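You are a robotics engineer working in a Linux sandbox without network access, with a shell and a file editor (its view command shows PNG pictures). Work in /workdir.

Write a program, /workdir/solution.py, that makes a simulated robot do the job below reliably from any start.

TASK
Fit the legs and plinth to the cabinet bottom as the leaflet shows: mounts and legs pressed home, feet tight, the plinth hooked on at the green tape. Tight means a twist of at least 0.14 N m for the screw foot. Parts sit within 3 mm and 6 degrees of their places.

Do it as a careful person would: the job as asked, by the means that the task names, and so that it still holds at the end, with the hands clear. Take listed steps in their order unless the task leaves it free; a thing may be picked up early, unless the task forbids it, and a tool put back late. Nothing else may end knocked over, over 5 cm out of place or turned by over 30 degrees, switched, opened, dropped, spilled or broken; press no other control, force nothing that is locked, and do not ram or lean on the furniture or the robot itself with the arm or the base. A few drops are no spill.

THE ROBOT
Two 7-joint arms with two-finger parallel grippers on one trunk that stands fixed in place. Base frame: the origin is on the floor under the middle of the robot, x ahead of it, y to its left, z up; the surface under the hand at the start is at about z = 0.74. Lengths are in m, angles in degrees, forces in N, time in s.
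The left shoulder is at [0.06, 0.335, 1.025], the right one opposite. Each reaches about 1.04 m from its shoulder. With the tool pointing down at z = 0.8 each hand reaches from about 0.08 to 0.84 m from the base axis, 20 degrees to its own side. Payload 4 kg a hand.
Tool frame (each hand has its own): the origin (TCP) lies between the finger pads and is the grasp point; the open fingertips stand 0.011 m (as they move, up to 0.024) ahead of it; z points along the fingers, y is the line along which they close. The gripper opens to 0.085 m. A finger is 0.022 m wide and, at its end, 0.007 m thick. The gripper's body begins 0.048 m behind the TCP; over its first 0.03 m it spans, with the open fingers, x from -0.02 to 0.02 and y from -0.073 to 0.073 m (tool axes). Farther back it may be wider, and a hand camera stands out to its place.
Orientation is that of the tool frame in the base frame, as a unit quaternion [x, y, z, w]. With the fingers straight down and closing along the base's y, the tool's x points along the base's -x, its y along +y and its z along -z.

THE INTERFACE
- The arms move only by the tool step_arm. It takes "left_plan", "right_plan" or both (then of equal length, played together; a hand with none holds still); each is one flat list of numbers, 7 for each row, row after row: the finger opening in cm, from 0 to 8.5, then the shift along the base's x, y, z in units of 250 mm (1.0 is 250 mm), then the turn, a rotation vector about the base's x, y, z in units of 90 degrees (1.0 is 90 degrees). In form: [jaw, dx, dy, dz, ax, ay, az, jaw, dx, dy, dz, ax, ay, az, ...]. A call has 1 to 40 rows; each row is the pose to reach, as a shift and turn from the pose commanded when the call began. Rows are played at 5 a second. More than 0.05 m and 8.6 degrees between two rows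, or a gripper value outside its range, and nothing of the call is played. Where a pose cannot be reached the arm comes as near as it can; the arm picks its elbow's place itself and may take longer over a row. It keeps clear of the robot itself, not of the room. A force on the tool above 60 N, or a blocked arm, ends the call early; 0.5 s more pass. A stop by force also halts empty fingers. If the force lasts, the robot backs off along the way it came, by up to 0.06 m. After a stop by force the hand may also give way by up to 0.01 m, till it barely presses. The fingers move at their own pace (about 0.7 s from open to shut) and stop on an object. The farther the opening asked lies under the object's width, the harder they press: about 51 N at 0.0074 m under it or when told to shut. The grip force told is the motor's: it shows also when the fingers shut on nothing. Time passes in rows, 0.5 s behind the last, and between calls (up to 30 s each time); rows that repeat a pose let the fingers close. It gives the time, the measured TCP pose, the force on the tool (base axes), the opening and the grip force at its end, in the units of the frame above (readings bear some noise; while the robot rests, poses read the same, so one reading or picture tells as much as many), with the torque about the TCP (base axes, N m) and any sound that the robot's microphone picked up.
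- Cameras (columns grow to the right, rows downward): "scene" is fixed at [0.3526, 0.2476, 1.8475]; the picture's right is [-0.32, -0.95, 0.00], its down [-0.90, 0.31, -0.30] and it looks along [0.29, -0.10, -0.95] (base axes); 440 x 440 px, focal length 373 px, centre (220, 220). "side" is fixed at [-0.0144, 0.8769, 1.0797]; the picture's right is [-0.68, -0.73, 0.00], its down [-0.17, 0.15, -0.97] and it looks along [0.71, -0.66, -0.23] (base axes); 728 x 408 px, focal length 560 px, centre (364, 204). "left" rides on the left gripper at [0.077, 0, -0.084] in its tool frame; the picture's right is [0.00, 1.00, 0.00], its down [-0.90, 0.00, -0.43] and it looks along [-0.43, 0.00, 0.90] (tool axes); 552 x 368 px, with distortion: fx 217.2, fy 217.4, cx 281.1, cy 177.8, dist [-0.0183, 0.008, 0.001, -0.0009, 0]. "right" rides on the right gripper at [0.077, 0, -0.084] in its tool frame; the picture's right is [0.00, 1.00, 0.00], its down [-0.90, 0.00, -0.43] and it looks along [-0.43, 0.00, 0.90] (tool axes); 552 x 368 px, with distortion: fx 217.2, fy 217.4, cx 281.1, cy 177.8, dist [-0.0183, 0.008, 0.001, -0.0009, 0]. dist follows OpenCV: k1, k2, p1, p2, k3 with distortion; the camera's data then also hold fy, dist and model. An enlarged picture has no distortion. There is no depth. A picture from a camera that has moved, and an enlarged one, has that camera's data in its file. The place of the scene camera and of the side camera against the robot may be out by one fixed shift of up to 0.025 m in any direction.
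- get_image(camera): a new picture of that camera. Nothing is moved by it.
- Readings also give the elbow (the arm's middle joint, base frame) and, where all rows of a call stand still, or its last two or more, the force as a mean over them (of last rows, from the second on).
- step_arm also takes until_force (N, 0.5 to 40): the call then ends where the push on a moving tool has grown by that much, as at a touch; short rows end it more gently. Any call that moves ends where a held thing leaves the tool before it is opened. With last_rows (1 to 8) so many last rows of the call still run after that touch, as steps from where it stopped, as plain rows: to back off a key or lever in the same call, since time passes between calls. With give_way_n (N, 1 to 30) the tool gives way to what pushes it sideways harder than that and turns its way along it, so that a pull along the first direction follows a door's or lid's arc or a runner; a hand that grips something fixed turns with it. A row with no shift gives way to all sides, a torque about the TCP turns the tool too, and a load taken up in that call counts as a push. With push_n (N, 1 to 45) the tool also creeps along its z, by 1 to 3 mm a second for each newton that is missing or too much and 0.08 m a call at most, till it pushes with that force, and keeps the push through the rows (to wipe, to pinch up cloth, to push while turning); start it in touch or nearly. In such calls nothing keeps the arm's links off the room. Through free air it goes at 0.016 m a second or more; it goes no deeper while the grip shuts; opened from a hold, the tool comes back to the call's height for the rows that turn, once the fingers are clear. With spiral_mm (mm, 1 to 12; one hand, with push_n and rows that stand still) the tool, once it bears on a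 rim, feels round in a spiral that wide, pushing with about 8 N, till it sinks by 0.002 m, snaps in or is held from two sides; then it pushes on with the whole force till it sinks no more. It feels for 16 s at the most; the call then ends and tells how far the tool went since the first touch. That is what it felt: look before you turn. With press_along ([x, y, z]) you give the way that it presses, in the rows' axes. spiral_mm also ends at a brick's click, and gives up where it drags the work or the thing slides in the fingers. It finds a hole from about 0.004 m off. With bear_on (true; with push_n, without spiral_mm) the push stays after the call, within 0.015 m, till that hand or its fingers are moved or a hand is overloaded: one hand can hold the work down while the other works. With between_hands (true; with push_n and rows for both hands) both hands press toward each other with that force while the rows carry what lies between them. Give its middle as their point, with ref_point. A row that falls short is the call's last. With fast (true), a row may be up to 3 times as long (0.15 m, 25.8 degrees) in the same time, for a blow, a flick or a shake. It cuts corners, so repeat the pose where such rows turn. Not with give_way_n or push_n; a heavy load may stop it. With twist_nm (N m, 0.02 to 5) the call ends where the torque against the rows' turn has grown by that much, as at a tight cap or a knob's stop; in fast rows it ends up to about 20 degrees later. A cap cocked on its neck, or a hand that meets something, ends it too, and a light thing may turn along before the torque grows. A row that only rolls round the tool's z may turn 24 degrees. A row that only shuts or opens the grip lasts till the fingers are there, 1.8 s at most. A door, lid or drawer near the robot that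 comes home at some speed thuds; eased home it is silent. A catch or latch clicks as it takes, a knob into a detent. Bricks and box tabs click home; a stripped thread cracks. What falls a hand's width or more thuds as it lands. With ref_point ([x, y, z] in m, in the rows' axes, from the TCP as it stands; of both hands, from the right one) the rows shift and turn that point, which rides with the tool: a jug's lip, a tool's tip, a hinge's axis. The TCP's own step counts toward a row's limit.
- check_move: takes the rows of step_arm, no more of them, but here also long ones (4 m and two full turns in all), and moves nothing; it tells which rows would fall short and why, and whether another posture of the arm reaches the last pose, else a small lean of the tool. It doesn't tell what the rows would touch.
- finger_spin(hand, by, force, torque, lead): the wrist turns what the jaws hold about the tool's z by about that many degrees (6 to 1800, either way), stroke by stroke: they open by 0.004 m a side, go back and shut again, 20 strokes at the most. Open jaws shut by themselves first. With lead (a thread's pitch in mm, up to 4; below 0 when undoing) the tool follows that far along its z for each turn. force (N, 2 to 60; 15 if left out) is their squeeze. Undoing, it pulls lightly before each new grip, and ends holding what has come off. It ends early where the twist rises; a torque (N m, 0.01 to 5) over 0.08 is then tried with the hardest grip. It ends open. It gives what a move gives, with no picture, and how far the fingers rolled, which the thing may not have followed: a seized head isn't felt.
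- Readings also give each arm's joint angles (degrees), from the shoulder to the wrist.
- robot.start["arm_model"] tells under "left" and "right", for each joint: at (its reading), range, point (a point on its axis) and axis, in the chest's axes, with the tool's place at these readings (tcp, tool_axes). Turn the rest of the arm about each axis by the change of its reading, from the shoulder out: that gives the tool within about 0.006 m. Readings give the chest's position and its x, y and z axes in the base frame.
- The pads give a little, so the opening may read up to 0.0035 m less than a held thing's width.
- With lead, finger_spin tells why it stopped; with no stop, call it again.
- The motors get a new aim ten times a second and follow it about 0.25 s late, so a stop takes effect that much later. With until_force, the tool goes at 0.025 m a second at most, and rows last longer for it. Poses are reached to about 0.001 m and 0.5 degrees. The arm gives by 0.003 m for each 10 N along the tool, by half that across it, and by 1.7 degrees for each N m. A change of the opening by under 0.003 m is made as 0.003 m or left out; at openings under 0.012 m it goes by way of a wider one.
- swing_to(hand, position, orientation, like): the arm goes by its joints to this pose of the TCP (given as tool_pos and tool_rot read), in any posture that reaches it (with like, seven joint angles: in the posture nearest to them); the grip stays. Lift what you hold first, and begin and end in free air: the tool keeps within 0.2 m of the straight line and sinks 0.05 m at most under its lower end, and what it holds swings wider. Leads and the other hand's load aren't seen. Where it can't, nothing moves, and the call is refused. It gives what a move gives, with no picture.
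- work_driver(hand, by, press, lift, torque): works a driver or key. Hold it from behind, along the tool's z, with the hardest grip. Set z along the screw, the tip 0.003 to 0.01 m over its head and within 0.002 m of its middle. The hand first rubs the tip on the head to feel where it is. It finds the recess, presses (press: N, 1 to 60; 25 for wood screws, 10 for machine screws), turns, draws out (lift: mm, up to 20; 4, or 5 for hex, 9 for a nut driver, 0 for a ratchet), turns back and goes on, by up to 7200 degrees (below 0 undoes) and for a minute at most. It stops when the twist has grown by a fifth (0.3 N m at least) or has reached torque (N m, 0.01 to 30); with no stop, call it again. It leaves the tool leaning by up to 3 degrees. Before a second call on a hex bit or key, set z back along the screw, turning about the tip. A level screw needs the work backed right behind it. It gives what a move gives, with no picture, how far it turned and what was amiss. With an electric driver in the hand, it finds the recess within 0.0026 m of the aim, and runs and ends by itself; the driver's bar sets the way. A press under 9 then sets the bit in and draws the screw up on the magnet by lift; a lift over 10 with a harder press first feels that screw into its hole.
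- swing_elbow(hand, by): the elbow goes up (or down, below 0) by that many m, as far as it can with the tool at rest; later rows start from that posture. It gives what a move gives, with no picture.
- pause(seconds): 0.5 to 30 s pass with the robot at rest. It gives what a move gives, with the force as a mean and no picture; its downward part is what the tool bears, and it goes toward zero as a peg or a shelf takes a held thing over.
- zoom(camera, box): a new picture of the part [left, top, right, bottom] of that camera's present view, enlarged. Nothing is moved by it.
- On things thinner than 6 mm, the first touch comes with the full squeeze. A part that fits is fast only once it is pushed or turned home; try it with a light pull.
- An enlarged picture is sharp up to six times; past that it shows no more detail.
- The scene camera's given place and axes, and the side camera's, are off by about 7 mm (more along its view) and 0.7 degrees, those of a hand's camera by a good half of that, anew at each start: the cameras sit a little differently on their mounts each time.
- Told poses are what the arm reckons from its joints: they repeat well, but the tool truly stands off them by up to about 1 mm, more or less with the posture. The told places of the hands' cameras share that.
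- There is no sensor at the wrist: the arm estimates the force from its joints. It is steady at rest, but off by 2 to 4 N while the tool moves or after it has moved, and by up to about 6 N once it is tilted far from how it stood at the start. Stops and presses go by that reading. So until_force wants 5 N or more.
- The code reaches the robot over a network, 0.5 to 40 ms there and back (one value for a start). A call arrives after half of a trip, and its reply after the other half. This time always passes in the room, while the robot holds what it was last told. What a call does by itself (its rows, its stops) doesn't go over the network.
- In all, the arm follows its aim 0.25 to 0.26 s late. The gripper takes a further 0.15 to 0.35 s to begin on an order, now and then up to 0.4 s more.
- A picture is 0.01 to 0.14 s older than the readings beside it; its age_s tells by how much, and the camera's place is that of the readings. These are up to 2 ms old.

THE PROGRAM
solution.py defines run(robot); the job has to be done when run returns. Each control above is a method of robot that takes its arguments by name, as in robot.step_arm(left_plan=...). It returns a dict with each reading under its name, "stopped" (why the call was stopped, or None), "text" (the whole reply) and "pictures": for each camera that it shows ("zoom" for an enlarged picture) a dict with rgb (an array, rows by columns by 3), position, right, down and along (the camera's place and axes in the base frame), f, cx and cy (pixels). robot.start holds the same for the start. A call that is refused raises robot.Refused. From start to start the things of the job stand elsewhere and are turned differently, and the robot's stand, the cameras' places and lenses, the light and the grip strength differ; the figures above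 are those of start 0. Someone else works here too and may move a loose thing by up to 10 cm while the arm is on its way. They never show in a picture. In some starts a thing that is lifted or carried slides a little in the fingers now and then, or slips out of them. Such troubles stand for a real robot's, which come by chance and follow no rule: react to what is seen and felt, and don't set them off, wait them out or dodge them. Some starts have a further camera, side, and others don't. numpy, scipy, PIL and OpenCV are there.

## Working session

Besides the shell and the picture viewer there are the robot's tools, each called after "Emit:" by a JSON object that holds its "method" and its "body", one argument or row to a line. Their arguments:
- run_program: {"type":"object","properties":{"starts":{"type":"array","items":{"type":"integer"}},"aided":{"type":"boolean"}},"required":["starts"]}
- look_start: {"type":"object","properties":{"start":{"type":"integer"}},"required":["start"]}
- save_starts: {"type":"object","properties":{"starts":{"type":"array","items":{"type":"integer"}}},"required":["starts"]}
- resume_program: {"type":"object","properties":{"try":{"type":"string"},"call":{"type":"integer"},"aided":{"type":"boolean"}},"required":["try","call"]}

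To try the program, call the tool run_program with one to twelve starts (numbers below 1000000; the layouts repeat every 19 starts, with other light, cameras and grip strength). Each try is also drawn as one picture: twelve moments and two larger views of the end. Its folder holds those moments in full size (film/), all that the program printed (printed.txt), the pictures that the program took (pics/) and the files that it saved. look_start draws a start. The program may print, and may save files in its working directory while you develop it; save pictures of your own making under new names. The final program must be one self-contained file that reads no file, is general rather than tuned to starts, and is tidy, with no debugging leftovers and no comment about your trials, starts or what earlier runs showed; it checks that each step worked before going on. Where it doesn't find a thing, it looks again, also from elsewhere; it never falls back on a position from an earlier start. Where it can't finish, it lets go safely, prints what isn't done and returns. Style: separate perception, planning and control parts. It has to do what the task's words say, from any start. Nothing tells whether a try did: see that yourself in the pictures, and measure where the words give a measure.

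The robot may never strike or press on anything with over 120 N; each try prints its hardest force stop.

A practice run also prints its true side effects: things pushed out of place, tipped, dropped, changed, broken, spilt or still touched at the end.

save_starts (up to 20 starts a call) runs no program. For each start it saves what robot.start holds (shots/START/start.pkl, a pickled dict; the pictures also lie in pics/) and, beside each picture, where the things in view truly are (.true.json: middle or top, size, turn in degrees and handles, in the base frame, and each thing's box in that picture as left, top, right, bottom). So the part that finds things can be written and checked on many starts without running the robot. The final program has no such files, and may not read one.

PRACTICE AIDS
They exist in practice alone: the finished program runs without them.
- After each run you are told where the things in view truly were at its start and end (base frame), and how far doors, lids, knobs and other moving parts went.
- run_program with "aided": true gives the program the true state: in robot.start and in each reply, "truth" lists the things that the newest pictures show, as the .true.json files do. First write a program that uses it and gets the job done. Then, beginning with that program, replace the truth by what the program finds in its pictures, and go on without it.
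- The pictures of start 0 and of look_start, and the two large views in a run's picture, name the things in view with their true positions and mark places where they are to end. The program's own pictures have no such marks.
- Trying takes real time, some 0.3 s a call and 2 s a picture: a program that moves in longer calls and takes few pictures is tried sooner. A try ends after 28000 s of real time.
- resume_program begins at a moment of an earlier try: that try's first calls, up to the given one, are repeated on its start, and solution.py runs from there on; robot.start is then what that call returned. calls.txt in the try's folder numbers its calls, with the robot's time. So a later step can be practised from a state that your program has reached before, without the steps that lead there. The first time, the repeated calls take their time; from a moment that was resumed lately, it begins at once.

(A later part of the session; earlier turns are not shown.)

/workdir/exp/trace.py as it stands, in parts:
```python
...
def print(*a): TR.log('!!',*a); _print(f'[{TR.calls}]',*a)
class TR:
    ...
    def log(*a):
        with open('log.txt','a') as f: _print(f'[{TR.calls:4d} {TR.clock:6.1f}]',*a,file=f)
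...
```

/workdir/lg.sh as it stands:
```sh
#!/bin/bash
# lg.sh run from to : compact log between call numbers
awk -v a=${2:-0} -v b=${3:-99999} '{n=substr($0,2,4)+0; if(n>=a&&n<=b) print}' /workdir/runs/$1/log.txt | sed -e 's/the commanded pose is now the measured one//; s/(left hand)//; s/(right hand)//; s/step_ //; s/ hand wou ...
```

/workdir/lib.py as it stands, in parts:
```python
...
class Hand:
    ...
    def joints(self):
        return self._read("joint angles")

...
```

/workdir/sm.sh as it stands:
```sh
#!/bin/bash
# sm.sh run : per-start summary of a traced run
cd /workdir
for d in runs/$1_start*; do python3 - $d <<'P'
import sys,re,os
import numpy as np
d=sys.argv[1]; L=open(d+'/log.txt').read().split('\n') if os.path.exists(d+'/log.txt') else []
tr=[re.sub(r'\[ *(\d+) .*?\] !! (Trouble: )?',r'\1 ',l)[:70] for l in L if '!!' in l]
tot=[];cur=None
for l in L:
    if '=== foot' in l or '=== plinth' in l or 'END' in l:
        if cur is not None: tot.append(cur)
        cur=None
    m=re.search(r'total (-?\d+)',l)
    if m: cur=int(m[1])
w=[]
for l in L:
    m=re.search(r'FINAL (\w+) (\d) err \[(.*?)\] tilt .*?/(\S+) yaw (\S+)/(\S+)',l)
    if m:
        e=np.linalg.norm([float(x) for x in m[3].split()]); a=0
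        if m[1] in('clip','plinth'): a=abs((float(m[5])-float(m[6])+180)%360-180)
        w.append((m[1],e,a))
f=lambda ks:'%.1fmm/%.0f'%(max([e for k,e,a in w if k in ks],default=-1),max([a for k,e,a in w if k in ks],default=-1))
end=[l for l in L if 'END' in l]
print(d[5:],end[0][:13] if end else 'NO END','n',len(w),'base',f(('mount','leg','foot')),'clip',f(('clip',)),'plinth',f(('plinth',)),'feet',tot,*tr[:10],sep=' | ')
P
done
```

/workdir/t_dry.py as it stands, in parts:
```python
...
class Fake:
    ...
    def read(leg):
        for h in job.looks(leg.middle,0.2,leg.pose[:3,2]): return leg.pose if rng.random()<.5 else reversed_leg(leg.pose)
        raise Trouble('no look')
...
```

```bash
cd /workdir && ./sm.sh 028 | cut -c1-120; for d in runs/028_start* runs/025_start*; do echo -n "${d#runs/}: "; grep DROP $d/log.txt | sed -e 's/^\[ *\([0-9]*\).*DROP/\1/' -e 's/\.[0-9]*//g' -e 's/  */ /g' | tr '\n' ';'; echo; done; grep -h "stopped\|60" runs/028_start{62,78}/log.txt | grep -i "above\|blocked\|60 N" | cut -c1-220
```

```text
028_start58 | [ 966 1390.7] | n | 15 | base | 9.7mm/0 | clip | 0.4mm/3 | plinth | 1.1mm/0 | feet | [] | 157 the mount sl
028_start62 | [1080 1559.0] | n | 15 | base | 9.7mm/0 | clip | 1.2mm/2 | plinth | 0.9mm/0 | feet | [] | 99 the mount sli
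028_start65 | [1015 1305.5] | n | 7 | base | 0.6mm/0 | clip | -1.0mm/-1 | plinth | -1.0mm/-1 | feet | [] | 130 the mount
028_start73 | [ 909 1304.8] | n | 15 | base | 9.7mm/0 | clip | 1.9mm/0 | plinth | 1.5mm/0 | feet | [] | 261 the leg slip
028_start74 | [1111 1670.6] | n | 15 | base | 9.7mm/0 | clip | 0.8mm/3 | plinth | 0.9mm/0 | feet | [] | 298 the leg slip
028_start75 | [1198 1507.1] | n | 9 | base | 0.8mm/0 | clip | 1.1mm/0 | plinth | -1.0mm/-1 | feet | [] | 71 the mount sl
028_start76 | [1290 1679.4] | n | 13 | base | 9.7mm/0 | clip | 1.2mm/0 | plinth | -1.0mm/-1 | feet | [] | 132 the mount 
028_start77 | [1147 1464.7] | n | 12 | base | 9.7mm/0 | clip | 0.5mm/0 | plinth | -1.0mm/-1 | feet | [] | 240 the leg sl
028_start78 | [ 854 1270.4] | n | 15 | base | 9.7mm/0 | clip | 0.5mm/1 | plinth | 0.8mm/1 | feet | [] | 438 the foot sli
028_start79 | [1045 1290.1] | n | 9 | base | 0.9mm/0 | clip | 1.1mm/0 | plinth | -1.0mm/-1 | feet | [] | 260 the leg sli
028_start58: 156 mount [863 649 862];226 mount [645 425 836];359 leg [681 389 902];456 leg [670 356 903];499 leg [678 384 904];620 clip [647 113 924];689 clip [582 56 879];
028_start62: 98 mount [638 311 827];133 mount [628 324 921];202 mount [688 285 867];496 leg [740 93 902];541 leg [750 70 906];838 clip [574 79 939];873 clip [546 67 940];
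028_start65: 129 mount [652 233 827];345 leg [775 492 851];402 leg [661 321 903];580 leg [649 203 903];
028_start73: 260 leg [623 383 850];355 leg [749 324 971];493 foot [617 -79 875];594 foot [ 684 -119 973];628 foot [ 600 -101 848];669 foot [493 -82 856];725 foot [567 127 951];
028_start74: 297 leg [706 441 884];337 leg [877 402 850];398 leg [647 173 901 ];441 leg [628 556 825];676 clip [ 484 -213 961];753 foot [ 629 -113 881];815 foot [731 43 974 ];
028_start75: 70 mount [670 186 828];161 mount [614 216 827];259 leg [710 399 914];429 leg [596 356 876];499 clip [453 97 966];599 clip [562 162 909];635 clip [592 129 941 ];
028_start76: 131 mount [634 330 826];165 mount [593 219 858];361 leg [616 162 902];588 foot [672 262 935];622 foot [678 217 951];657 foot [528 130 859];
028_start77: 239 leg [670 375 902];316 leg [577 632 850];486 foot [692 9 911];570 foot [580 326 910];645 foot [ 569 -460 1019];757 foot [ 485 550 1020];
028_start78: 437 foot [712 323 974];498 foot [695 -80 976];571 foot [576 251 857];608 foot [822 6 915];691 foot [558 284 954 ];
028_start79: 259 leg [646 243 902];421 clip [ 473 -183 964];
025_start57: 169 mount [456 474 914 ];
025_start58: 126 mount [597 210 829];148 mount [601 226 837];316 leg [672 375 904];343 leg [534 783 846];405 leg [528 770 850];517 clip [567 52 925];544 clip [871 32 919];
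025_start59: 69 mount [729 168 828];119 mount [553 509 827 ];398 clip [630 -71 960];
025_start60: 103 mount [653 308 827];218 leg [558 593 851];262 leg [647 217 901 ];416 leg [771 588 853];491 clip [502 -75 960];547 clip [496 -32 904];570 clip [816 -92 870];
025_start61: 172 mount [644 343 863];345 leg [527 170 838];
025_start62: 226 leg [700 421 850];433 leg [609 144 903];1094 clip [579 104 940];1117 clip [519 17 850];1205 foot [ 683 -118 874];1280 foot [ 689 -302 934];1302 foot [ 706 -192 975];
025_start63: 395 foot [698 -36 910];545 foot [ 731 -108 972 ];594 foot [745 -89 976];616 foot [ 936 -196 903];638 foot [819 81 931];662 foot [726 126 974];
025_start64: 70 mount [736 250 861];180 mount [537 96 857];
025_start65: 73 mount [800 336 828];95 mount [786 311 860];116 mount [695 117 829];165 mount [749 271 857];187 mount [727 210 865];272 mount [722 275 874 ];324 mount [691 301 868];
025_start66: 336 leg [743 625 885];432 clip [761 105 963];597 foot [710 192 967];
[ 823 1202.9]    step_ r {} [580.2 115.9 782.5] F [-1.1, 1.9, -0.9] M [-0.15, -0.05, -0.14] w 0.0496 | in row 1 (right hand): the force on the tool passed its limit at 60 N (the readings are from after the stop); the com
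[ 132  202.5]    step_ l {'push_n': 45} [561.4 119.1 785.8] F [-1.7, 1.7, 2.7] M [-0.04, 0.11, 0.19] w 0.0404 | in row 10 (left hand): the force on the tool passed its limit at 60 N (the readings are from after the stop)
```

```bash
cd /workdir && cat src/45_planner.py
```

```text
DOWN = turn(Y, 180)
JAW_PLAYS = (0.016, 0.008)
STANDOFF = 0.07
GREATEST_LEAN = 76
REGRASP_COST = 1.5
STROKE_STEP = 7.5


def leaning(azimuth, lean, roll=0):
    """Tool rotation that leans off straight down toward an azimuth; with no roll the camera is on top."""
    return turn(UP, azimuth) @ turn(Y, -lean) @ turn(UP, 180 + roll) @ DOWN


def backed(tool, distance):
    return tool @ frame(-distance * UP)


def clearance(tools, spheres, solids):
    """For each tool pose, the least gap (at most 0.05) between spheres riding on it and the solids."""
    least = np.full(len(tools), 0.05)
    if not len(tools):
        return least
    centres, radii = apply(tools, spheres[:, :3]), spheres[:, 3]
    low, high = centres.min(axis=0) - radii[:, None] - 0.05, centres.max(axis=0) + radii[:, None] + 0.05
    for solid, pose in solids:
        corners = apply(pose, solid.vertices)
        near = np.all((high > corners.min(axis=0)) & (low < corners.max(axis=0)), axis=1)
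        if near.any():
            gaps = solid.distance((centres[:, near] - pose[:3, 3]) @ pose[:3, :3]) - radii[near]
            least = np.minimum(least, gaps.min(axis=1))
    return least


def skin_spheres(kind, pose=np.eye(4)):
    return np.column_stack([apply(pose, kind.skin), np.zeros(len(kind.skin))])


@functools.lru_cache(maxsize=None)
def grasps(kind):
    """The ways to pinch a part: tool poses in its frame, its width in each, and how poor each hold is."""
    found = []
    for hold in kind.holds:
        tip, spheres = fingertip(hold.width), hand_spheres(hold.width + min(JAW_PLAYS))
        links = [[x, side * (hold.width / 2 - 0.002), tip - 0.047] for x in (-0.02, -0.01, 0, 0.01, 0.02) for side in (-1, 1)]
        line = np.array([[hold.centre, 0, z] for z in np.arange(hold.heights[0] + 0.0005, hold.heights[1], 0.001)])
        bites = (0.004, 0.008, 0.0115, 0.018) + ((0.0015,) if kind is LEG else ())
        for spin, pitch, station, bite in itertools.product(hold.spins, range(-180, 180, 15), hold.stations, bites):
            rotation = turn(UP, spin) @ turn(Y, pitch) @ DOWN
            tool = frame([hold.centre, 0, station] - (tip - bite) * rotation[:, 2], rotation)
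            x, _, z = apply(inverse(tool), line).T
            contact = 0.001 * np.sum(ramp(np.minimum(0.011 - abs(x), np.minimum(tip - z, z - tip + 0.0375)), 0, 0.006))
            eye = apply(tool, CAMERA_IN_TOOL[:3, 3])
            clear = (kind.distance(apply(tool, spheres[:, :3])) - spheres[:, 3]).min() > 0.0025
            if contact > 0.004 and clear and kind.distance(apply(tool, links)).min() > 0:
                cost = 1.5 * max(1 - contact / min(0.025, np.ptp(hold.heights)), 0) + 0.003 * abs(wrapped(2 * spin) % 180)
                if kind is LEG:
                    cost += 3 * abs(station - kind.middle[2]) + 1.5 * ramp(np.linalg.norm(eye[:2]), 0.07, 0.03)
                found.append((tool, hold.width, cost + 2 * (bite < 0.002)))
    return tuple(np.array(column) for column in zip(*found))


def jaw_play(bench, tools, width):
    """For each pose, how much wider than a part the fingers can open over the table and panel; 0 if not at all."""
    play = np.zeros(len(tools))
    for amount in sorted(JAW_PLAYS):
        spheres = np.vstack([hand_spheres(width + amount), hand_spheres(width)[:2]])
        play[clearance(tools, spheres, bench.surfaces()) > 0.1 * amount] = amount
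    return play


def crowding(bench, tools, width, without):
    """Cost of the hand standing at each pose and of leaving it backward; infinite where it would touch."""
    lean = angle_between(tools[:, :3, 2], -UP)
    able = np.nonzero(lean < GREATEST_LEAN)[0]
    play = jaw_play(bench, tools[able], width)
    able, play = able[play > 0], play[play > 0]
    spheres, things = hand_spheres(width + max(JAW_PLAYS)), bench.things(without)
    gaps = np.min([clearance(backed(tools[able], back), spheres, things) for back in (0, 0.025, 0.05)], axis=0)
    cost = np.full(len(tools), np.inf)
    cost[able] = np.where(gaps > 0.001, 2 * ramp(gaps, 0.014, 0) ** 2 + 0.7 * (play < max(JAW_PLAYS)), np.inf)
    return cost + 0.4 * (lean / 45) ** 2 + 1.5 * ramp(lean, 50, 75)


def reaching(arm, tools, rise, cost):
    """The given costs plus the arm's strain at each pose, above it and behind it."""
    able = np.nonzero(np.isfinite(cost))[0]
    total = np.full(len(tools), np.inf)
    if len(able):
        ways = (tools[able], shifted(tools[able], rise * UP), backed(tools[able], STANDOFF))
        total[able] = cost[able] + np.max([arm.strain(poses) for poses in ways], axis=0)
    return total


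def grasp_table(bench, arms, part, pose, rise=0.06, fine=False):
    """For each arm and grasp of a part at a pose: the least cost, and the tool pose that has it."""
    own, widths, poorness = grasps(part.kind)
    spins = frame(rotation=turn(UP, np.arange(0, 360, 5))) if fine and part.kind.round else part.kind.symmetries
    tools = pose @ spins @ own[:, None]
    cost = np.empty(tools.shape[:2])
    for width in np.unique(widths):
        chosen = tools[widths == width]
        cost[widths == width] = crowding(bench, chosen.reshape(-1, 4, 4), width, part).reshape(chosen.shape[:2])
    costs = np.array([reaching(arm, tools.reshape(-1, 4, 4), rise, cost.ravel()).reshape(cost.shape) for arm in arms])
    return costs.min(axis=2) + poorness / 2, tools[np.arange(len(own)), costs.argmin(axis=2)]


def staging_poses(bench, part):
    """Free places on the panel where a part can be put down, to be taken up anew."""
    kind, poses = part.kind, []
    upright = kind is not LEG and (part.pose @ kind.symmetries)[:, 2, 2].max() > 0.7
    rests = kind.rests[:1] if upright else [turn(X, 45)] if kind is CLIP else kind.rests
    for (x, y), rest in itertools.product(((-0.07, 0), (0, -0.06), (0, 0.06)), rests):
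        for yaw in [0] if kind.round and abs(rest[2, 2]) > 0.99 else range(0, 360, 45):
            pose = kind.resting(turn(UP, yaw) @ rest, apply(bench.panel, [x, y, 0]))
            if clearance(pose[None], skin_spheres(kind), bench.things(part))[0] > 0.015:
                poses.append(pose)
    return poses if kind is not PLINTH else []


def settled(kind, pose):
    """The pose in which a part ends that is let go on a level surface: a tilted clip falls flat."""
    if kind is not CLIP or abs(pose[2, 2]) > 0.9:
        return pose
    spot = np.append(apply(pose, kind.middle)[:2], apply(pose, kind.vertices)[:, 2].min())
    return kind.resting(turn(UP, heading(pose[:3, 0])), spot)


@dataclass
class Move:
    """One hand takes a part at the tool pose pick and brings it to the pose destination."""
    cost: float
    arm: int
    pick: np.ndarray
    width: float
    destination: np.ndarray
    final: bool


def rank_parts(bench, arms, kind, goal):
    """The loose parts of a kind, those that are easiest to bring to the goal first."""
    def effort(part):
        start = grasp_table(bench, arms, part, part.pose)[0]
        end = grasp_table(bench, arms, part, goal, ENTRY[kind] + 0.03)[0]
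        return bench.doubted(part), min((start + end).min(), start.min() + 3 * REGRASP_COST)

    return sorted((part for part in bench.loose if part.kind is kind), key=effort)


def plan_move(bench, arms, part, goal, direct=False):
    """The next move that brings a part toward its goal, by way of up to two places where it is taken anew."""
    start, picks = grasp_table(bench, arms, part, part.pose, fine=True)
    end = grasp_table(bench, arms, part, goal, 0 if direct else ENTRY[part.kind] + 0.03)[0]
    routes = [(start + end, goal)]
    stages = [] if direct or (start + end).min() < 2 * REGRASP_COST else staging_poses(bench, part)
    if stages:
        tables = np.array([grasp_table(bench, arms, part, stage)[0] for stage in stages])
        retakes = np.array([table if settled(part.kind, stage) is stage else grasp_table(bench, arms, part, settled(part.kind, stage))[0]
                            for stage, table in zip(stages, tables)])
        onward = (retakes + end).min(axis=(1, 2))
        between = (retakes[:, None] + tables).min(axis=(2, 3))
        onward = np.minimum(onward, (between + REGRASP_COST + onward).min(axis=1))
        routes += [(start + table + REGRASP_COST + rest, stage) for table, rest, stage in zip(tables, onward, stages)]
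    costs, destination = min(routes, key=lambda route: route[0].min())
    arm, grasp = np.unravel_index(costs.argmin(), costs.shape)
    if not np.isfinite(costs.min()):
        raise Trouble(f"there is no way to take the {part.kind.name} to its place")
    return Move(costs.min(), arm, picks[arm, grasp], grasps(part.kind)[1][grasp], destination, destination is goal)


def plan_release(bench, arm, load, goal, rise):
    """(cost, tool pose) with which the hand best brings its load to the goal."""
    tools = goal @ load.kind.symmetries @ inverse(load.grasp)
    costs = reaching(arm, tools, rise, crowding(bench, tools, load.width, None))
    return costs.min(), tools[costs.argmin()]


def camera_on(point, rotations, distance, upward):
    """Tool poses that show a point from a distance, above the picture's middle by the slope upward."""
    cameras = rotations @ CAMERA_IN_TOOL[:3, :3]
    return frame(point - distance * cameras @ unit([0, -upward, 1]), cameras) @ inverse(CAMERA_IN_TOOL)


def plan_looks(bench, arms, point, distance, across=UP * 0):
    """(arm, tool pose) for looks at a point from clearly different sides, the best first.

    Rays are kept steep and, if a direction across is given, square to it.
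    """
    rotations = np.array([leaning(azimuth, lean, roll) for azimuth in range(-120, 121, 20)
                          for lean in (0, 15, 30, 45, 60) for roll in (0, 90, 180, 270)])
    tools = camera_on(point, rotations, distance, 0.15)
    rays = unit(point - apply(tools, CAMERA_IN_TOOL[:3, 3]))
    cost = (angle_between(rays, -UP) / 50) ** 2 + 5 * (rays @ across) ** 2
    cost[clearance(tools, hand_spheres(0.085), bench.things() + bench.surfaces()) < 0.025] = np.inf
    costs = np.array([reaching(arm, tools, 0.02, cost) + 0.5 * abs(point[1] - arm.shoulder[1]) for arm in arms])
    while np.isfinite(costs.min()):
        arm, index = np.unravel_index(costs.argmin(), costs.shape)
        yield arm, tools[index]
        costs[:, angle_between(rays, rays[index]) < 28] = np.inf


def plan_calibration(bench, arm):
    """Tool poses that show the panel's holes from several sides, and poses that show the fingertips against it."""
    target = apply(bench.panel, [-0.05, 0.09 * arm.outward - 0.03, 0])
    azimuth = heading(target - arm.shoulder)
    rotations = np.array([leaning(azimuth, lean, roll * arm.outward) for lean, roll in ((20, 180), (10, -90), (10, 0), (10, 90))])
    far = camera_on(target, rotations, 0.34, 0.25)
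    far[:, 2, 3] = np.maximum(far[:, 2, 3], bench.panel[2, 3] + 0.19)
    rotations = np.array([leaning(azimuth * share, lean, roll) for share in (0, 1) for lean in (0, 15, 30) for roll in (0, 180)])
    near = camera_on(apply(bench.panel, [-0.02, 0.06 * arm.outward, 0]), rotations, 0.24, -0.24)
    return far[np.isfinite(arm.strain(far))], near[np.argsort(arm.strain(near))[:3]]


def search_spots(bench, eye):
    """Spots on the table to look at for parts, first those that the plinth hides from an eye."""
    spots = []
    for plinth in (part for part in bench.loose if part.kind is PLINTH):
        away = -np.sign(apply(inverse(plinth.pose), eye)[1])
        spots += list(apply(plinth.pose, [[x, 0.07 * away, 0] for x in (0.06, -0.06)]))
    grid = [[x, y, PANEL.low[2]] for y in (-0.33, -0.55, 0, 0.33, 0.55) for x in (-0.12, 0.12)]
    return spots + list(apply(bench.panel, grid))


def plan_hover(bench, arm, load, tool, target, hole):
    """A pose near above the tool pose from which the camera sees the target points past the fingers and the load."""
    entry = ENTRY[load.kind]
    tools = shifted(tool, [[x, y, entry + z] for x, y, _ in [(0, 0, 0), *circle(0.03, 0, 8), *circle(0.055, 0, 8)]
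                           for z in (0.03, 0.055)])
    eye, marks = CAMERA_IN_TOOL[:3, 3], apply(inverse(tools), target)
    rays = eye + np.linspace(0.15, 0.95, 40)[:, None, None, None] * (marks - eye)
    fingers = hand_spheres(load.width)
    fingers = fingers[fingers[:, 0] < 0.03]
    gaps = np.minimum((np.linalg.norm(rays[..., None, :] - fingers[:, :3], axis=-1) - fingers[:, 3]).min(axis=-1),
                      load.kind.distance(apply(inverse(load.grasp), rays)))
    for solid, pose in bench.things(but_hole=hole):
        gaps = np.minimum(gaps, solid.distance(apply(inverse(pose) @ tools, rays)))
    local = apply(inverse(CAMERA_IN_TOOL), marks)
    shown = (gaps.min(axis=0) > 0.003) & np.all(abs(local[..., :2]) < local[..., 2:] * [1.1, 0.72], axis=-1)
    cost = 6 * (1 - shown.mean(axis=1)) + 5 * np.linalg.norm(tools[:, :3, 3] - tool[:3, 3], axis=1)
    spheres = np.vstack([hand_spheres(load.width), skin_spheres(load.kind, load.grasp)])
    cost += 4 * ramp(clearance(tools, spheres, bench.things() + bench.surfaces()), 0.02, 0.005) ** 2
    return tools[(cost + np.minimum(arm.strain(tools), 20)).argmin()]


def plan_press(arms, top, opening, solids, shift=0 * UP):
    """(arm, tool pose) in which the fingertips rest on a point from above, clear of the solids there and after a shift."""
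    rotations = np.array([leaning(azimuth, lean, roll) for azimuth in range(-60, 61, 20)
                          for lean in (0, 10, 20, 30, 40, 50) for roll in (0, 180)])
    corners = -0.006 * np.clip(10 * rotations[:, 2:, 0], -1, 1) * rotations[:, :, 0]
    tools = backed(frame(top + 0.005 * UP - corners, rotations), fingertip(opening) - 0.005)
    gaps = np.minimum(*(clearance(poses, hand_spheres(opening), solids) for poses in (tools, shifted(tools, shift))))
    cost = np.where(gaps > 0.004, (angle_between(tools[:, :3, 2], -UP) / 30) ** 2, np.inf)
    costs = np.array([reaching(arm, tools, 0.04, cost) + arm.strain(shifted(tools, shift)) for arm in arms])
    if not np.isfinite(costs.min()):
        raise Trouble("the part cannot be reached to press on it")
    arm, index = np.unravel_index(costs.argmin(), costs.shape)
    return arm, tools[index]


def plan_drag(bench, part):
    """The shift that brings a part farthest from its neighbours and nearer to the arms; None if it is hemmed in."""
    shifts, ground = circle(0.045, 0, 16), ground_under(part.middle, bench.panel)
    solids = bench.things(part) + [(PANEL, bench.panel)] * int(ground < bench.panel[2, 3])
    gaps = [clearance(shifted(part.pose, share * shifts), skin_spheres(part.kind), solids) for share in (0, 0.3, 0.6, 1)]
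    ends = part.middle + shifts
    free = (np.min(gaps, axis=0) > np.maximum(np.minimum(gaps[0], 0.005) - 0.002, -0.006)) & bench.table.holds(ends, 0.05)
    free &= [ground_under(end, bench.panel) == ground for end in ends]
    gain = gaps[-1] - 0.4 * np.linalg.norm(ends[:, :2] - [0.6, 0], axis=1)
    return shifts[free][gain[free].argmax()] if free.any() else None


def plan_strokes(bench, arms, hole):
    """(arm, tool poses) of clockwise strokes about the upright through the disc of a foot, the best first."""
    plans, centre = [], apply(bench.part_at(FOOT, hole).pose, FOOT.holds[0].stations[0] * UP)
    for (index, arm), lean in itertools.product(enumerate(arms), (0, 12, 24, 36)):
        rotations = np.array([leaning(heading(centre - arm.shoulder) + angle, lean) for angle in np.arange(90, -91, -STROKE_STEP)])
        tools = backed(frame(centre, rotations), 0.008)
        gaps = clearance(tools, hand_spheres(0.075), bench.things(but_hole=hole))
        costs = reaching(arm, tools, 0.03, np.where(gaps > 0.005, 0.4 * (lean / 45) ** 2, np.inf))
        for rows in (16, 12, 8, 5):
            worst = np.lib.stride_tricks.sliding_window_view(costs, rows + 1).max(axis=1)
            plans.append((worst.min() + 16 / rows, index, tools[worst.argmin():worst.argmin() + rows + 1]))
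    return [plan[1:] for plan in sorted(plans, key=lambda plan: plan[0]) if np.isfinite(plan[0])]


def along(waypoints, step, angle=8):
    """Poses along the straight ways between waypoints, no farther apart than a step and an angle."""
    poses = []
    for start, end in zip(waypoints, waypoints[1:]):
        count = np.max(np.divide(offset(start, end), (step, angle)))
        if count > 1e-6 or end is waypoints[-1]:
            poses.extend(blend(start, end, np.linspace(0, 1, int(count) + 2)[1:]))
    return np.array(poses)


def plan_paths(bench, arm, joints, start, end, onward, spheres):
    """Lists of waypoints from one tool pose to another, the lowest first.

    They keep the spheres clear, and the arm can follow them and the onward poses from its present joint angles.
    """
    solids = bench.things() + bench.surfaces()
    ends = np.array([start, end])
    end_gaps = clearance(ends, spheres, solids) - 0.003
    fractions = np.linspace(0, 1, 7)
    courses = [blend(start, end, fractions)]
    for posture in itertools.islice(arm.ranked_postures(end, joints), 1):
        arc = np.array([start, *(arm.chain(joints + share * (posture - joints))[0] for share in fractions[1:-1]), end])
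        arc[:, 2, 3] = courses[0][:, 2, 3]
        courses.insert(0 if offset(start, end)[0] > 0.4 else 1, arc)
    low, failures = min(start[2, 3], end[2, 3]), [0] * len(courses)
    detours = sorted(itertools.product((0, 0.04, 0.08, 0.12, 0.16, 0.22, 0.3), (0, 0.1, 0.2)), key=sum)
    for widest, (rise, pull), (index, course) in itertools.product((0.025, 0.008), detours, enumerate(courses)):
        if failures[index] > 12:
            continue
        middle = shifted(course, np.outer(np.maximum(low + rise - course[:, 2, 3], 0), UP)
                         - np.outer(pull * np.sin(np.pi * fractions), X))
        poses = along([start, *middle, end], 0.015, 5)
        away = poses[:, None, :3, 3] - ends[:, :3, 3]
        margin = np.minimum(widest, (end_gaps + 6 * widest * np.linalg.norm(away[..., :2], axis=2)).min(axis=1))
        if np.all(clearance(poses, spheres, solids) >= margin):
            if arm.follow(joints, [start, *middle, end, *onward]) is None:
                failures[index] += 1
            else:
                yield [*middle, end]


def plan_aloft(arm, pose):
    """Upright tool poses high over the near table edge, where the arm can change its posture, the nearest first."""
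    place = arm.shoulder + turn(UP, np.clip(heading(pose[:3, 3] - arm.shoulder), -40, 40)) @ [0.48, 0, 0.055]
    poses = frame(place, turn(UP, np.array([0, 60, -60, 120, -120])) @ alignment(pose[:3, 2], -UP) @ pose[:3, :3])
    return poses[arm.strain(poses) < 1]


def plan_descents(bench, arm, joints, end, onward, spheres):
    """(pose aloft, joint angles there, waypoints from there) of ways down to a pose, and onward from it."""
    for posture in arm.ranked_postures(end, joints):
        if arm.follow(posture, [end, *onward, end]) is not None:
            for aloft in plan_aloft(arm, end)[:2]:
                for path in itertools.islice(plan_paths(bench, arm, posture, end, aloft, (), spheres), 1):
                    yield aloft, arm.follow(posture, [end, *path]), [*path[-2::-1], end]
```

```bash
cd /workdir && W=170 ./lg.sh 028_start65 575 625 | grep -v check:; for d in runs/0{18,19,20,21,22,23,24,25,26,28}_start*; do [ -f $d/log.txt ] && python3 - $d <<'P'
import sys,re
L=open(sys.argv[1]+'/log.txt').read().split('\n')
for i,l in enumerate(L):
    if 'slipped' in l and not any('DROP' in x for x in L[max(0,i-3):i]):
        J=[j for j in open(sys.argv[1]+'/joints.txt')] if __import__('os').path.exists(sys.argv[1]+'/joints.txt') else []
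        n=int(l[1:5]); j=[x for x in J if int(x.split()[0])==n]
        print(sys.argv[1][5:],n,l.split('the ')[1].split()[0],re.search(r'\[.*?\]',j[0])[0] if j else '',j[0].split()[2:5] if j else '')
P
done
```

```text
[ 580 794.5] l {} [645.9 212.9 903.5] F [0.5, -1.2, -1.5] M [0.06, -0.15, -0.17] w 0.0444 | | heard: thud 
[ 580 794.5] DROP leg [649.3 203.7 903.5]
[ 581 796.0] !! Trouble: the leg slipped out of the fingers.
[ 583 799.8] === leg 2 attempt 1
[ 591 804.5] survey panel err [ 0.7 -0.9 0.2] yaw 1.14/1.0 loose p c c f f f f l missing [0, 0, 0, 0, 0] leaflet True rack True
[ 604 822.5] TUMBLED leg 3 sup 1.01 moved [ 0.3 0.4 -1.3] err [ 0.9 -0.1 -1.1] tilt 90.3/90 yaw 94.7/5.0 cpu 1.5
[ 608 828.1] refind leg sup 1.17 moved [ 0.1 -0.1 0.5] err [ 0.9 -0.3 -0.6] tilt 90.3/90 yaw 94.7/5.0
[ 609 828.1] seam 13.8 err [ 0.9 -0.3 -0.6] tilt 90.3/90 yaw 94.7/5.0
[ 610 828.1] seam 1.1 err [ 0.9 -0.3 -0.6] tilt 89.7/90 yaw -85.3/5.0
[ 610 828.1] plan leg [638.9 179.7 773.4] L cost 1.3 lean 45 w 0.032 final True cpu 0.3
[ 614 832.9] refind leg sup 1.12 moved [0.5 0.6 0.3] err [ 1.4 0.3 -0.3] tilt 90.3/90 yaw 94.8/5.0
[ 620 842.7] l {} [603.8 298.8 905.3] F [1.1, 0.1, -2.5] M [-0.17, -0.05, -0.29] w 0.0224 | in row 16 : the held thing left the tool; | 
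[ 620 842.7] !! Trouble: the leg slipped out of the fingers.
[ 622 846.5] l {'until_force': 15} [608.7 329.9 943.6] F [0.3, 0.5, -1.1] M [-0.04, -0.01, -0.17] w 0.0304 | | heard: thud 
[ 622 846.5] === leg 2 attempt 2
018_start10 129 mount  
018_start10 240 leg  
018_start10 806 foot  
018_start12 204 leg  
018_start12 394 leg  
018_start14 127 mount  
018_start14 290 leg  
018_start14 377 leg  
018_start14 441 leg  
018_start8 433 clip  
023_start43 335 leg [655.  173.4 902.4] ['step_arm', 'r', '16']
023_start44 668 foot [660.7 371.1 974.4] ['step_arm', 'l', '10']
023_start48 348 clip [ 669.5 -167.7  809.3] ['step_arm', 'r', '7']
023_start48 367 clip [ 674.  -160.3  803.7] ['step_arm', 'r', '4']
023_start48 446 clip [ 677.6 -155.1  810.5] ['step_arm', 'r', '7']
023_start48 497 foot [ 708.5 -138.4  928.6] ['step_arm', 'r', '16']
023_start48 705 foot [ 764.8 -180.6  847.1] ['step_arm', 'r', '13']
023_start50 162 mount [572.7 319.  805.9] ['step_arm', 'l', '7']
023_start54 358 clip [ 615.7 -209.5  807. ] ['step_arm', 'r', '4']
025_start60 666 foot [701.6 -69.7 973.7] ['step_arm', 'l', '16']
025_start62 1404 foot [598.9 125.8 952.8] ['step_arm', 'l', '16']
025_start63 443 foot [683.5 258.  974.8] ['step_arm', 'l', '16']
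026_start68 203 leg [589.1 640.6 851.8] ['step_arm', 'l', '16']
026_start68 313 leg [616.6 261.2 924. ] ['step_arm', 'l', '16']
026_start70 445 clip [606.4 187.7 834.6] ['step_arm', 'r', '3']
028_start62 275 mount [651.3 381.6 844.3] ['step_arm', 'l', '16']
028_start65 305 leg [856.  553.2 854.7] ['step_arm', 'l', '16']
028_start65 480 leg [600.2 143.7 901.8] ['step_arm', 'l', '16']
028_start65 620 leg [603.8 298.8 905.3] ['step_arm', 'l', '16']
028_start74 577 leg [589.8 192.  824.2] ['step_arm', 'l', '4']
028_start78 732 foot [564.  256.8 838.5] ['step_arm', 'r', '3']
```

```bash
cd /workdir && cat > t_carry.py <<'E'
import sys,glob,re,numpy as np
from collections import Counter
tot=Counter(); n=0; sw=0; picks=0
for d in sorted(sum([glob.glob(f'runs/{a}_start*') for a in sys.argv[1:]],[])):
    n+=1; last={}; held={}
    for l in open(d+'/joints.txt'):
        p=l.split(); t=float(p[1]); name=p[2]; h=p[3]
        B=re.findall(r'\[(.*?)\]',l); pos=np.array([float(x) for x in B[0].split()]); w=float(l.split(']')[3].split()[0])
        if h in last:
            t0,pos0,w0=last[h]
            hold=abs(w-w0)<.002 and min(abs(w-x) for x in (.0315,.0403,.0556,.0575,.060,.0155))<.0018
            dist=np.linalg.norm(pos-pos0)
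            if hold and dist>30 and max(pos[2],pos0[2])<1100:
                for s in np.linspace(0.05,.95,10):
                    q=pos0+(pos-pos0)*s
                    tot['x<500' if q[0]<500 else 'x<600' if q[0]<600 else 'far', 'z<880' if q[2]<880 else 'z<930' if q[2]<930 else 'z<1000' if q[2]<1000 else 'high']+=(t-t0)/10
                if name=='swing_to': sw+=1; print(d[5:],p[0],'swing',pos0,pos,w)
        last[h]=t,pos,w
for k in sorted(tot): print(k,'%.1f s/start'%(tot[k]/n))
print(sw/n)
E
python3 t_carry.py 023 026
```

```text
023_start41 83 swing [ 495.4  129.1 1080.2] [ 249.1  679.8 1080.6] 0.0572
023_start41 110 swing [ 539.4  324.9 1079.9] [ 249.3  680.4 1080.1] 0.0572
023_start41 140 swing [ 480.9  100.5 1080.4] [ 249.3  680.5 1079.9] 0.0572
023_start41 169 swing [ 539.5  343.4 1079.8] [ 250.1  680.3 1080. ] 0.0576
023_start41 395 swing [ 506.2  151.9 1080.8] [ 249.9  680.4 1080.3] 0.0576
023_start43 82 swing [ 481.2   99.9 1080.1] [ 249.4  680.1 1080.2] 0.0568
023_start43 111 swing [ 538.2  288.2 1079.6] [ 250.1  679.6 1080.2] 0.0571
023_start43 141 swing [ 449.1   50.3 1079.2] [ 249.3  679.8 1080.1] 0.0571
023_start43 169 swing [ 536.9  276.  1079.9] [ 249.5  680.3 1080.3] 0.0576
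023_start43 340 swing [ 437.   -33.2 1079.5] [ 249.2 -679.9 1080.2] 0.0304
023_start43 408 swing [ 496.2  130.8 1080.5] [ 249.8  679.4 1079.5] 0.0571
023_start43 443 swing [ 427.8  -21.6 1079.8] [ 249.8 -680.1 1080.6] 0.0568
023_start43 467 swing [ 470.5   81.5 1079.3] [ 250.   679.3 1080.1] 0.0571
023_start44 82 swing [ 515.7  179.8 1079.8] [ 250.   680.1 1080.8] 0.0571
023_start44 110 swing [ 536.5  384.8 1079.3] [ 249.4  680.3 1080.3] 0.0571
023_start44 139 swing [ 492.   120.8 1079.6] [ 249.8  680.  1080.2] 0.0571
023_start44 167 swing [ 531.1  419.1 1079.5] [ 249.5  679.8 1080.2] 0.0571
023_start44 368 swing [ 449.1  -49.5 1080.1] [ 249.2 -680.3 1080.4] 0.0571
023_start44 673 swing [ 537.8  373.4 1078.8] [ 249.3  680.3 1080.3] 0.0541
023_start46 83 swing [ 515.4  179.7 1079.8] [ 250.3  680.3 1080.4] 0.057
023_start46 112 swing [ 538.3  373.5 1079.9] [ 250.1  679.9 1079.7] 0.057
023_start46 141 swing [ 489.5  117.1 1079.2] [ 249.8  679.8 1080.6] 0.057
023_start46 170 swing [ 532.2  417.5 1080.6] [ 249.4  680.3 1080. ] 0.0577
023_start46 420 swing [ 427.8  -21.1 1079.8] [ 249.5 -680.4 1079.8] 0.0567
023_start46 856 swing [ 485.7 -108.5 1079.4] [ 249.6 -680.  1080.1] 0.057
023_start46 897 swing [ 467.1  -74.8 1079.8] [ 249.8 -679.7 1079.9] 0.0325
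023_start48 87 swing [ 489.2  116.5 1079.7] [ 249.8  680.1 1080. ] 0.0568
023_start48 117 swing [ 537.7  288.  1079.9] [ 249.5  679.9 1079.9] 0.0571
023_start48 145 swing [ 449.    47.4 1080. ] [ 250.   680.4 1080.1] 0.0578
023_start48 174 swing [ 537.7  290.  1079.5] [ 249.2  680.3 1080.5] 0.0571
023_start48 353 swing [ 527.9 -222.9 1080.4] [ 249.7 -680.3 1080. ] 0.0393
023_start48 372 swing [ 528.1 -223.6 1080.5] [ 249.5 -680.6 1080.4] 0.0393
023_start48 421 swing [ 496.4  130.1 1079.8] [ 250.   679.7 1079.8] 0.0571
023_start48 451 swing [ 526.  -214.9 1080.3] [ 249.3 -680.6 1080.1] 0.0393
023_start48 502 swing [ 520.2 -194.3 1079.5] [ 249.7 -679.9 1080.2] 0.0548
023_start49 91 swing [ 506.6  156.2 1079.2] [ 250.2  679.5 1080. ] 0.0572
023_start49 120 swing [ 538.4  356.8 1080.4] [ 249.9  679.8 1079.8] 0.0572
023_start49 149 swing [ 476.3   92.6 1079.5] [ 250.   679.5 1080.2] 0.0572
023_start49 178 swing [ 528.4  432.7 1080.4] [ 249.4  680.  1080.1] 0.0572
023_start49 202 swing [ 450.3  607.3 1079.7] [ 250.4  680.2 1080.4] 0.0304
023_start49 403 swing [ 486.5 -109.7 1079.8] [ 249.6 -680.  1080.5] 0.0572
023_start49 642 swing [ 465.3  -72.  1079. ] [ 249.5 -680.4 1080.3] 0.0556
023_start49 853 swing [ 490.8 -119.8 1080.1] [ 249.7 -680.7 1080.1] 0.0563
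023_start49 880 swing [ 474.2  -87.2 1080. ] [ 249.8 -679.9 1080. ] 0.0572
023_start49 915 swing [ 480.3  -97.1 1079.5] [ 249.8 -680.4 1079.9] 0.0324
023_start50 85 swing [ 491.5  119.6 1079.2] [ 249.3  679.9 1080.4] 0.0577
023_start50 114 swing [ 539.7  315.9 1079.1] [ 249.6  680.3 1080.4] 0.0571
023_start50 143 swing [ 462.3   68.7 1079.9] [ 249.7  679.8 1080.1] 0.0571
023_start50 167 swing [ 540.2  332.  1079.4] [ 249.8  680.2 1080. ] 0.0392
023_start50 189 swing [ 539.7  313.9 1079.7] [ 249.7  680.1 1080.4] 0.0308
023_start51 82 swing [ 512.9  169.3 1079.8] [ 249.5  679.8 1080.2] 0.0572
023_start51 111 swing [ 536.1  393.1 1079.1] [ 250.1  680.2 1079.4] 0.0572
023_start51 139 swing [ 489.7  117.  1079.8] [ 249.3  680.1 1080.2] 0.0572
023_start51 168 swing [ 523.7  450.3 1080.1] [ 250.   680.2 1080.3] 0.0576
023_start51 910 swing [ 448.2  -47.7 1079.3] [ 249.2 -679.9 1080.2] 0.0324
023_start52 113 swing [ 490.1  116.3 1079.8] [ 249.6  680.3 1080.6] 0.0576
023_start52 141 swing [ 537.2  281.9 1079.4] [ 250.1  679.4 1080.3] 0.0571
023_start52 169 swing [ 445.6   44.4 1079.8] [ 249.4  680.2 1080.2] 0.0571
023_start52 198 swing [ 537.   280.4 1080.1] [ 249.9  680.5 1080.1] 0.0576
023_start54 82 swing [ 488.1  113.2 1079.3] [ 249.8  679.9 1080.1] 0.0577
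023_start54 110 swing [ 539.   309.9 1078.7] [ 249.8  680.7 1080.2] 0.0573
023_start54 138 swing [ 456.1   59.5 1079.8] [ 250.1  680.6 1080. ] 0.0573
023_start54 167 swing [ 540.5  342.1 1079.3] [ 250.3  680.2 1079.8] 0.0577
023_start54 363 swing [ 525.7 -211.9 1079.9] [ 250.  -680.4 1080.5] 0.0391
023_start54 422 swing [ 475.1   89.6 1079.6] [ 249.9  680.3 1080.3] 0.0573
023_start55 84 swing [ 479.4   95.1 1079.7] [ 249.4  680.  1080.7] 0.0572
023_start55 112 swing [ 537.7  284.5 1079.4] [ 249.7  680.3 1079.4] 0.0572
023_start55 142 swing [ 441.9   39.5 1079.4] [ 249.9  680.6 1080.1] 0.0576
023_start55 172 swing [ 539.8  322.9 1080.2] [ 249.8  679.8 1080. ] 0.0576
023_start55 415 swing [ 527.1 -219.6 1078.9] [ 249.8 -680.2 1080. ] 0.0544
023_start56 84 swing [ 492.4  122.4 1079.3] [ 249.6  680.2 1080.5] 0.0572
023_start56 112 swing [ 540.2  322.  1079.2] [ 249.9  679.5 1080.3] 0.0572
023_start56 140 swing [ 463.7   70.  1080.1] [ 249.7  680.3 1080.5] 0.0572
023_start56 174 swing [ 537.5  382.6 1080.1] [ 249.5  680.3 1080.3] 0.0572
023_start56 361 swing [ 503.8  146.2 1080.3] [ 249.9  679.7 1080.1] 0.0572
023_start56 398 swing [ 486.7  111.3 1079.7] [ 249.5  679.6 1080.4] 0.0564
026_start48 87 swing [ 489.9  115.3 1080.2] [ 249.9  680.4 1079.5] 0.0568
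026_start48 116 swing [ 538.2  286.9 1079.9] [ 249.7  679.7 1080.2] 0.0571
026_start48 145 swing [ 447.1   46.7 1079.8] [ 250.   680.  1080.3] 0.0571
026_start48 174 swing [ 537.7  289.2 1079.5] [ 249.6  680.  1079.7] 0.0571
026_start48 409 swing [ 472.1   83.8 1079.6] [ 250.1  679.7 1080.6] 0.0568
026_start49 90 swing [ 506.7  154.7 1079.9] [ 250.   680.5 1080.6] 0.0572
026_start49 118 swing [ 538.4  356.9 1079.9] [ 249.8  680.5 1079.8] 0.0572
026_start49 147 swing [ 476.9   91.7 1080.6] [ 250.   679.9 1079.5] 0.0572
026_start49 176 swing [ 528.8  432.3 1080.2] [ 249.7  679.8 1080.1] 0.0576
026_start49 284 swing [ 518.3  471.7 1079.9] [ 249.9  679.8 1080. ] 0.0563
026_start49 320 swing [ 486.2  550.5 1080.8] [ 481.9   99.6 1080.3] 0.0317
026_start49 414 swing [ 487.1 -110.7 1080.2] [ 249.2 -680.3 1080.1] 0.0572
026_start49 869 swing [ 461.6  -66.8 1079. ] [ 250.3 -680.4 1080.1] 0.0324
026_start67 84 swing [ 492.5  122.2 1079.6] [ 250.1  680.  1080.3] 0.0576
026_start67 113 swing [ 538.3  288.6 1080.4] [ 249.7  680.1 1080.4] 0.0573
026_start67 142 swing [ 448.1   48.6 1079.7] [ 249.9  680.3 1080.2] 0.0576
026_start67 171 swing [ 538.1  285.1 1079.5] [ 249.6  680.1 1080.1] 0.0573
026_start67 413 swing [ 466.4   74.  1080.3] [ 250.2  680.2 1079.8] 0.0573
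026_start67 532 swing [ 533.5  253.6 1080. ] [ 249.8  680.1 1079.8] 0.0547
026_start68 82 swing [ 507.3  157.  1079.3] [ 250.1  679.8 1080.3] 0.0573
026_start68 110 swing [ 539.   357.4 1079.5] [ 250.   679.5 1080.2] 0.0573
026_start68 139 swing [ 476.5   93.3 1079.7] [ 249.2  679.8 1080.4] 0.0573
026_start68 161 swing [ 540.2  331.1 1080.2] [ 249.7  680.1 1079.8] 0.0407
026_start68 181 swing [ 528.7  434.6 1079.4] [ 249.9  680.4 1079.9] 0.0575
026_start68 208 swing [ 473.9  573.  1079.3] [ 250.2  680.1 1080.3] 0.0304
026_start68 318 swing [ 536.   275.  1079.9] [ 249.7  679.9 1080.5] 0.03
026_start68 443 swing [ 487.5 -109.8 1079.1] [ 249.7 -679.9 1080.5] 0.0573
026_start68 901 swing [ 483.9 -103.8 1080.1] [ 250.7 -680.2 1080.4] 0.0573
026_start68 956 swing [ 463.5  -70.4 1080.1] [ 250.2 -680.1 1080.1] 0.0323
026_start69 84 swing [ 490.7  119.9 1079.2] [ 249.3  680.7 1080.2] 0.0575
026_start69 118 swing [ 540.3  331.7 1080.6] [ 250.   679.5 1080.5] 0.0575
026_start69 147 swing [ 463.1   70.1 1079.6] [ 249.6  680.6 1079.8] 0.0571
026_start69 175 swing [ 539.9  333.1 1079.3] [ 249.9  680.7 1079.9] 0.0571
026_start70 81 swing [ 510.9  165.  1079.1] [ 250.   679.9 1080.3] 0.0573
026_start70 109 swing [ 535.4  392.6 1079. ] [ 249.8  679.5 1080.2] 0.0573
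026_start70 138 swing [ 489.4  116.6 1079.8] [ 250.2  680.2 1079.9] 0.0573
026_start70 167 swing [ 524.5  450.6 1079.3] [ 249.8  680.1 1079.9] 0.0575
026_start70 450 swing [ 427.8  -21.8 1079.6] [ 249.8 -680.2 1080.4] 0.0584
026_start70 903 swing [ 438.6  -35.3 1079.8] [ 250.1 -679.8 1080.6] 0.0568
026_start70 938 swing [ 450.3  -50.2 1079.3] [ 250.6 -680.1 1080.3] 0.0324
026_start71 129 swing [ 488.4  113.5 1080.3] [ 249.6  679.7 1079.8] 0.0571
026_start71 159 swing [ 536.7  283.9 1079.2] [ 249.8  680.4 1080.4] 0.0571
026_start71 188 swing [ 446.7   46.4 1079.3] [ 249.7  680.4 1080.6] 0.0571
026_start71 217 swing [ 537.2  283.8 1080.1] [ 249.4  680.3 1079.9] 0.0575
026_start71 573 swing [ 539.9  311.2 1080.2] [ 249.7  680.4 1080.1] 0.0552
026_start72 87 swing [ 480.1   97.5 1080.7] [ 249.9  679.8 1080.2] 0.0577
026_start72 115 swing [ 536.8  276.5 1079.4] [ 249.5  679.9 1080.5] 0.0571
026_start72 144 swing [ 428.5   21.5 1080.4] [ 249.9  679.7 1080.1] 0.0571
026_start72 173 swing [ 533.   250.7 1079. ] [ 249.6  680.5 1080.7] 0.0571
026_start72 372 swing [ 250.2 -680.1 1079.6] [ 532.8 -246.6 1079.9] 0.0571
('far', 'high') 1.1 s/start
('far', 'z<1000') 21.7 s/start
('far', 'z<880') 85.7 s/start
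('far', 'z<930') 32.4 s/start
('x<500', 'high') 43.7 s/start
('x<500', 'z<1000') 6.3 s/start
('x<500', 'z<880') 8.6 s/start
('x<500', 'z<930') 1.9 s/start
('x<600', 'high') 7.5 s/start
('x<600', 'z<1000') 15.8 s/start
('x<600', 'z<880') 46.7 s/start
('x<600', 'z<930') 18.0 s/start
6.3
```

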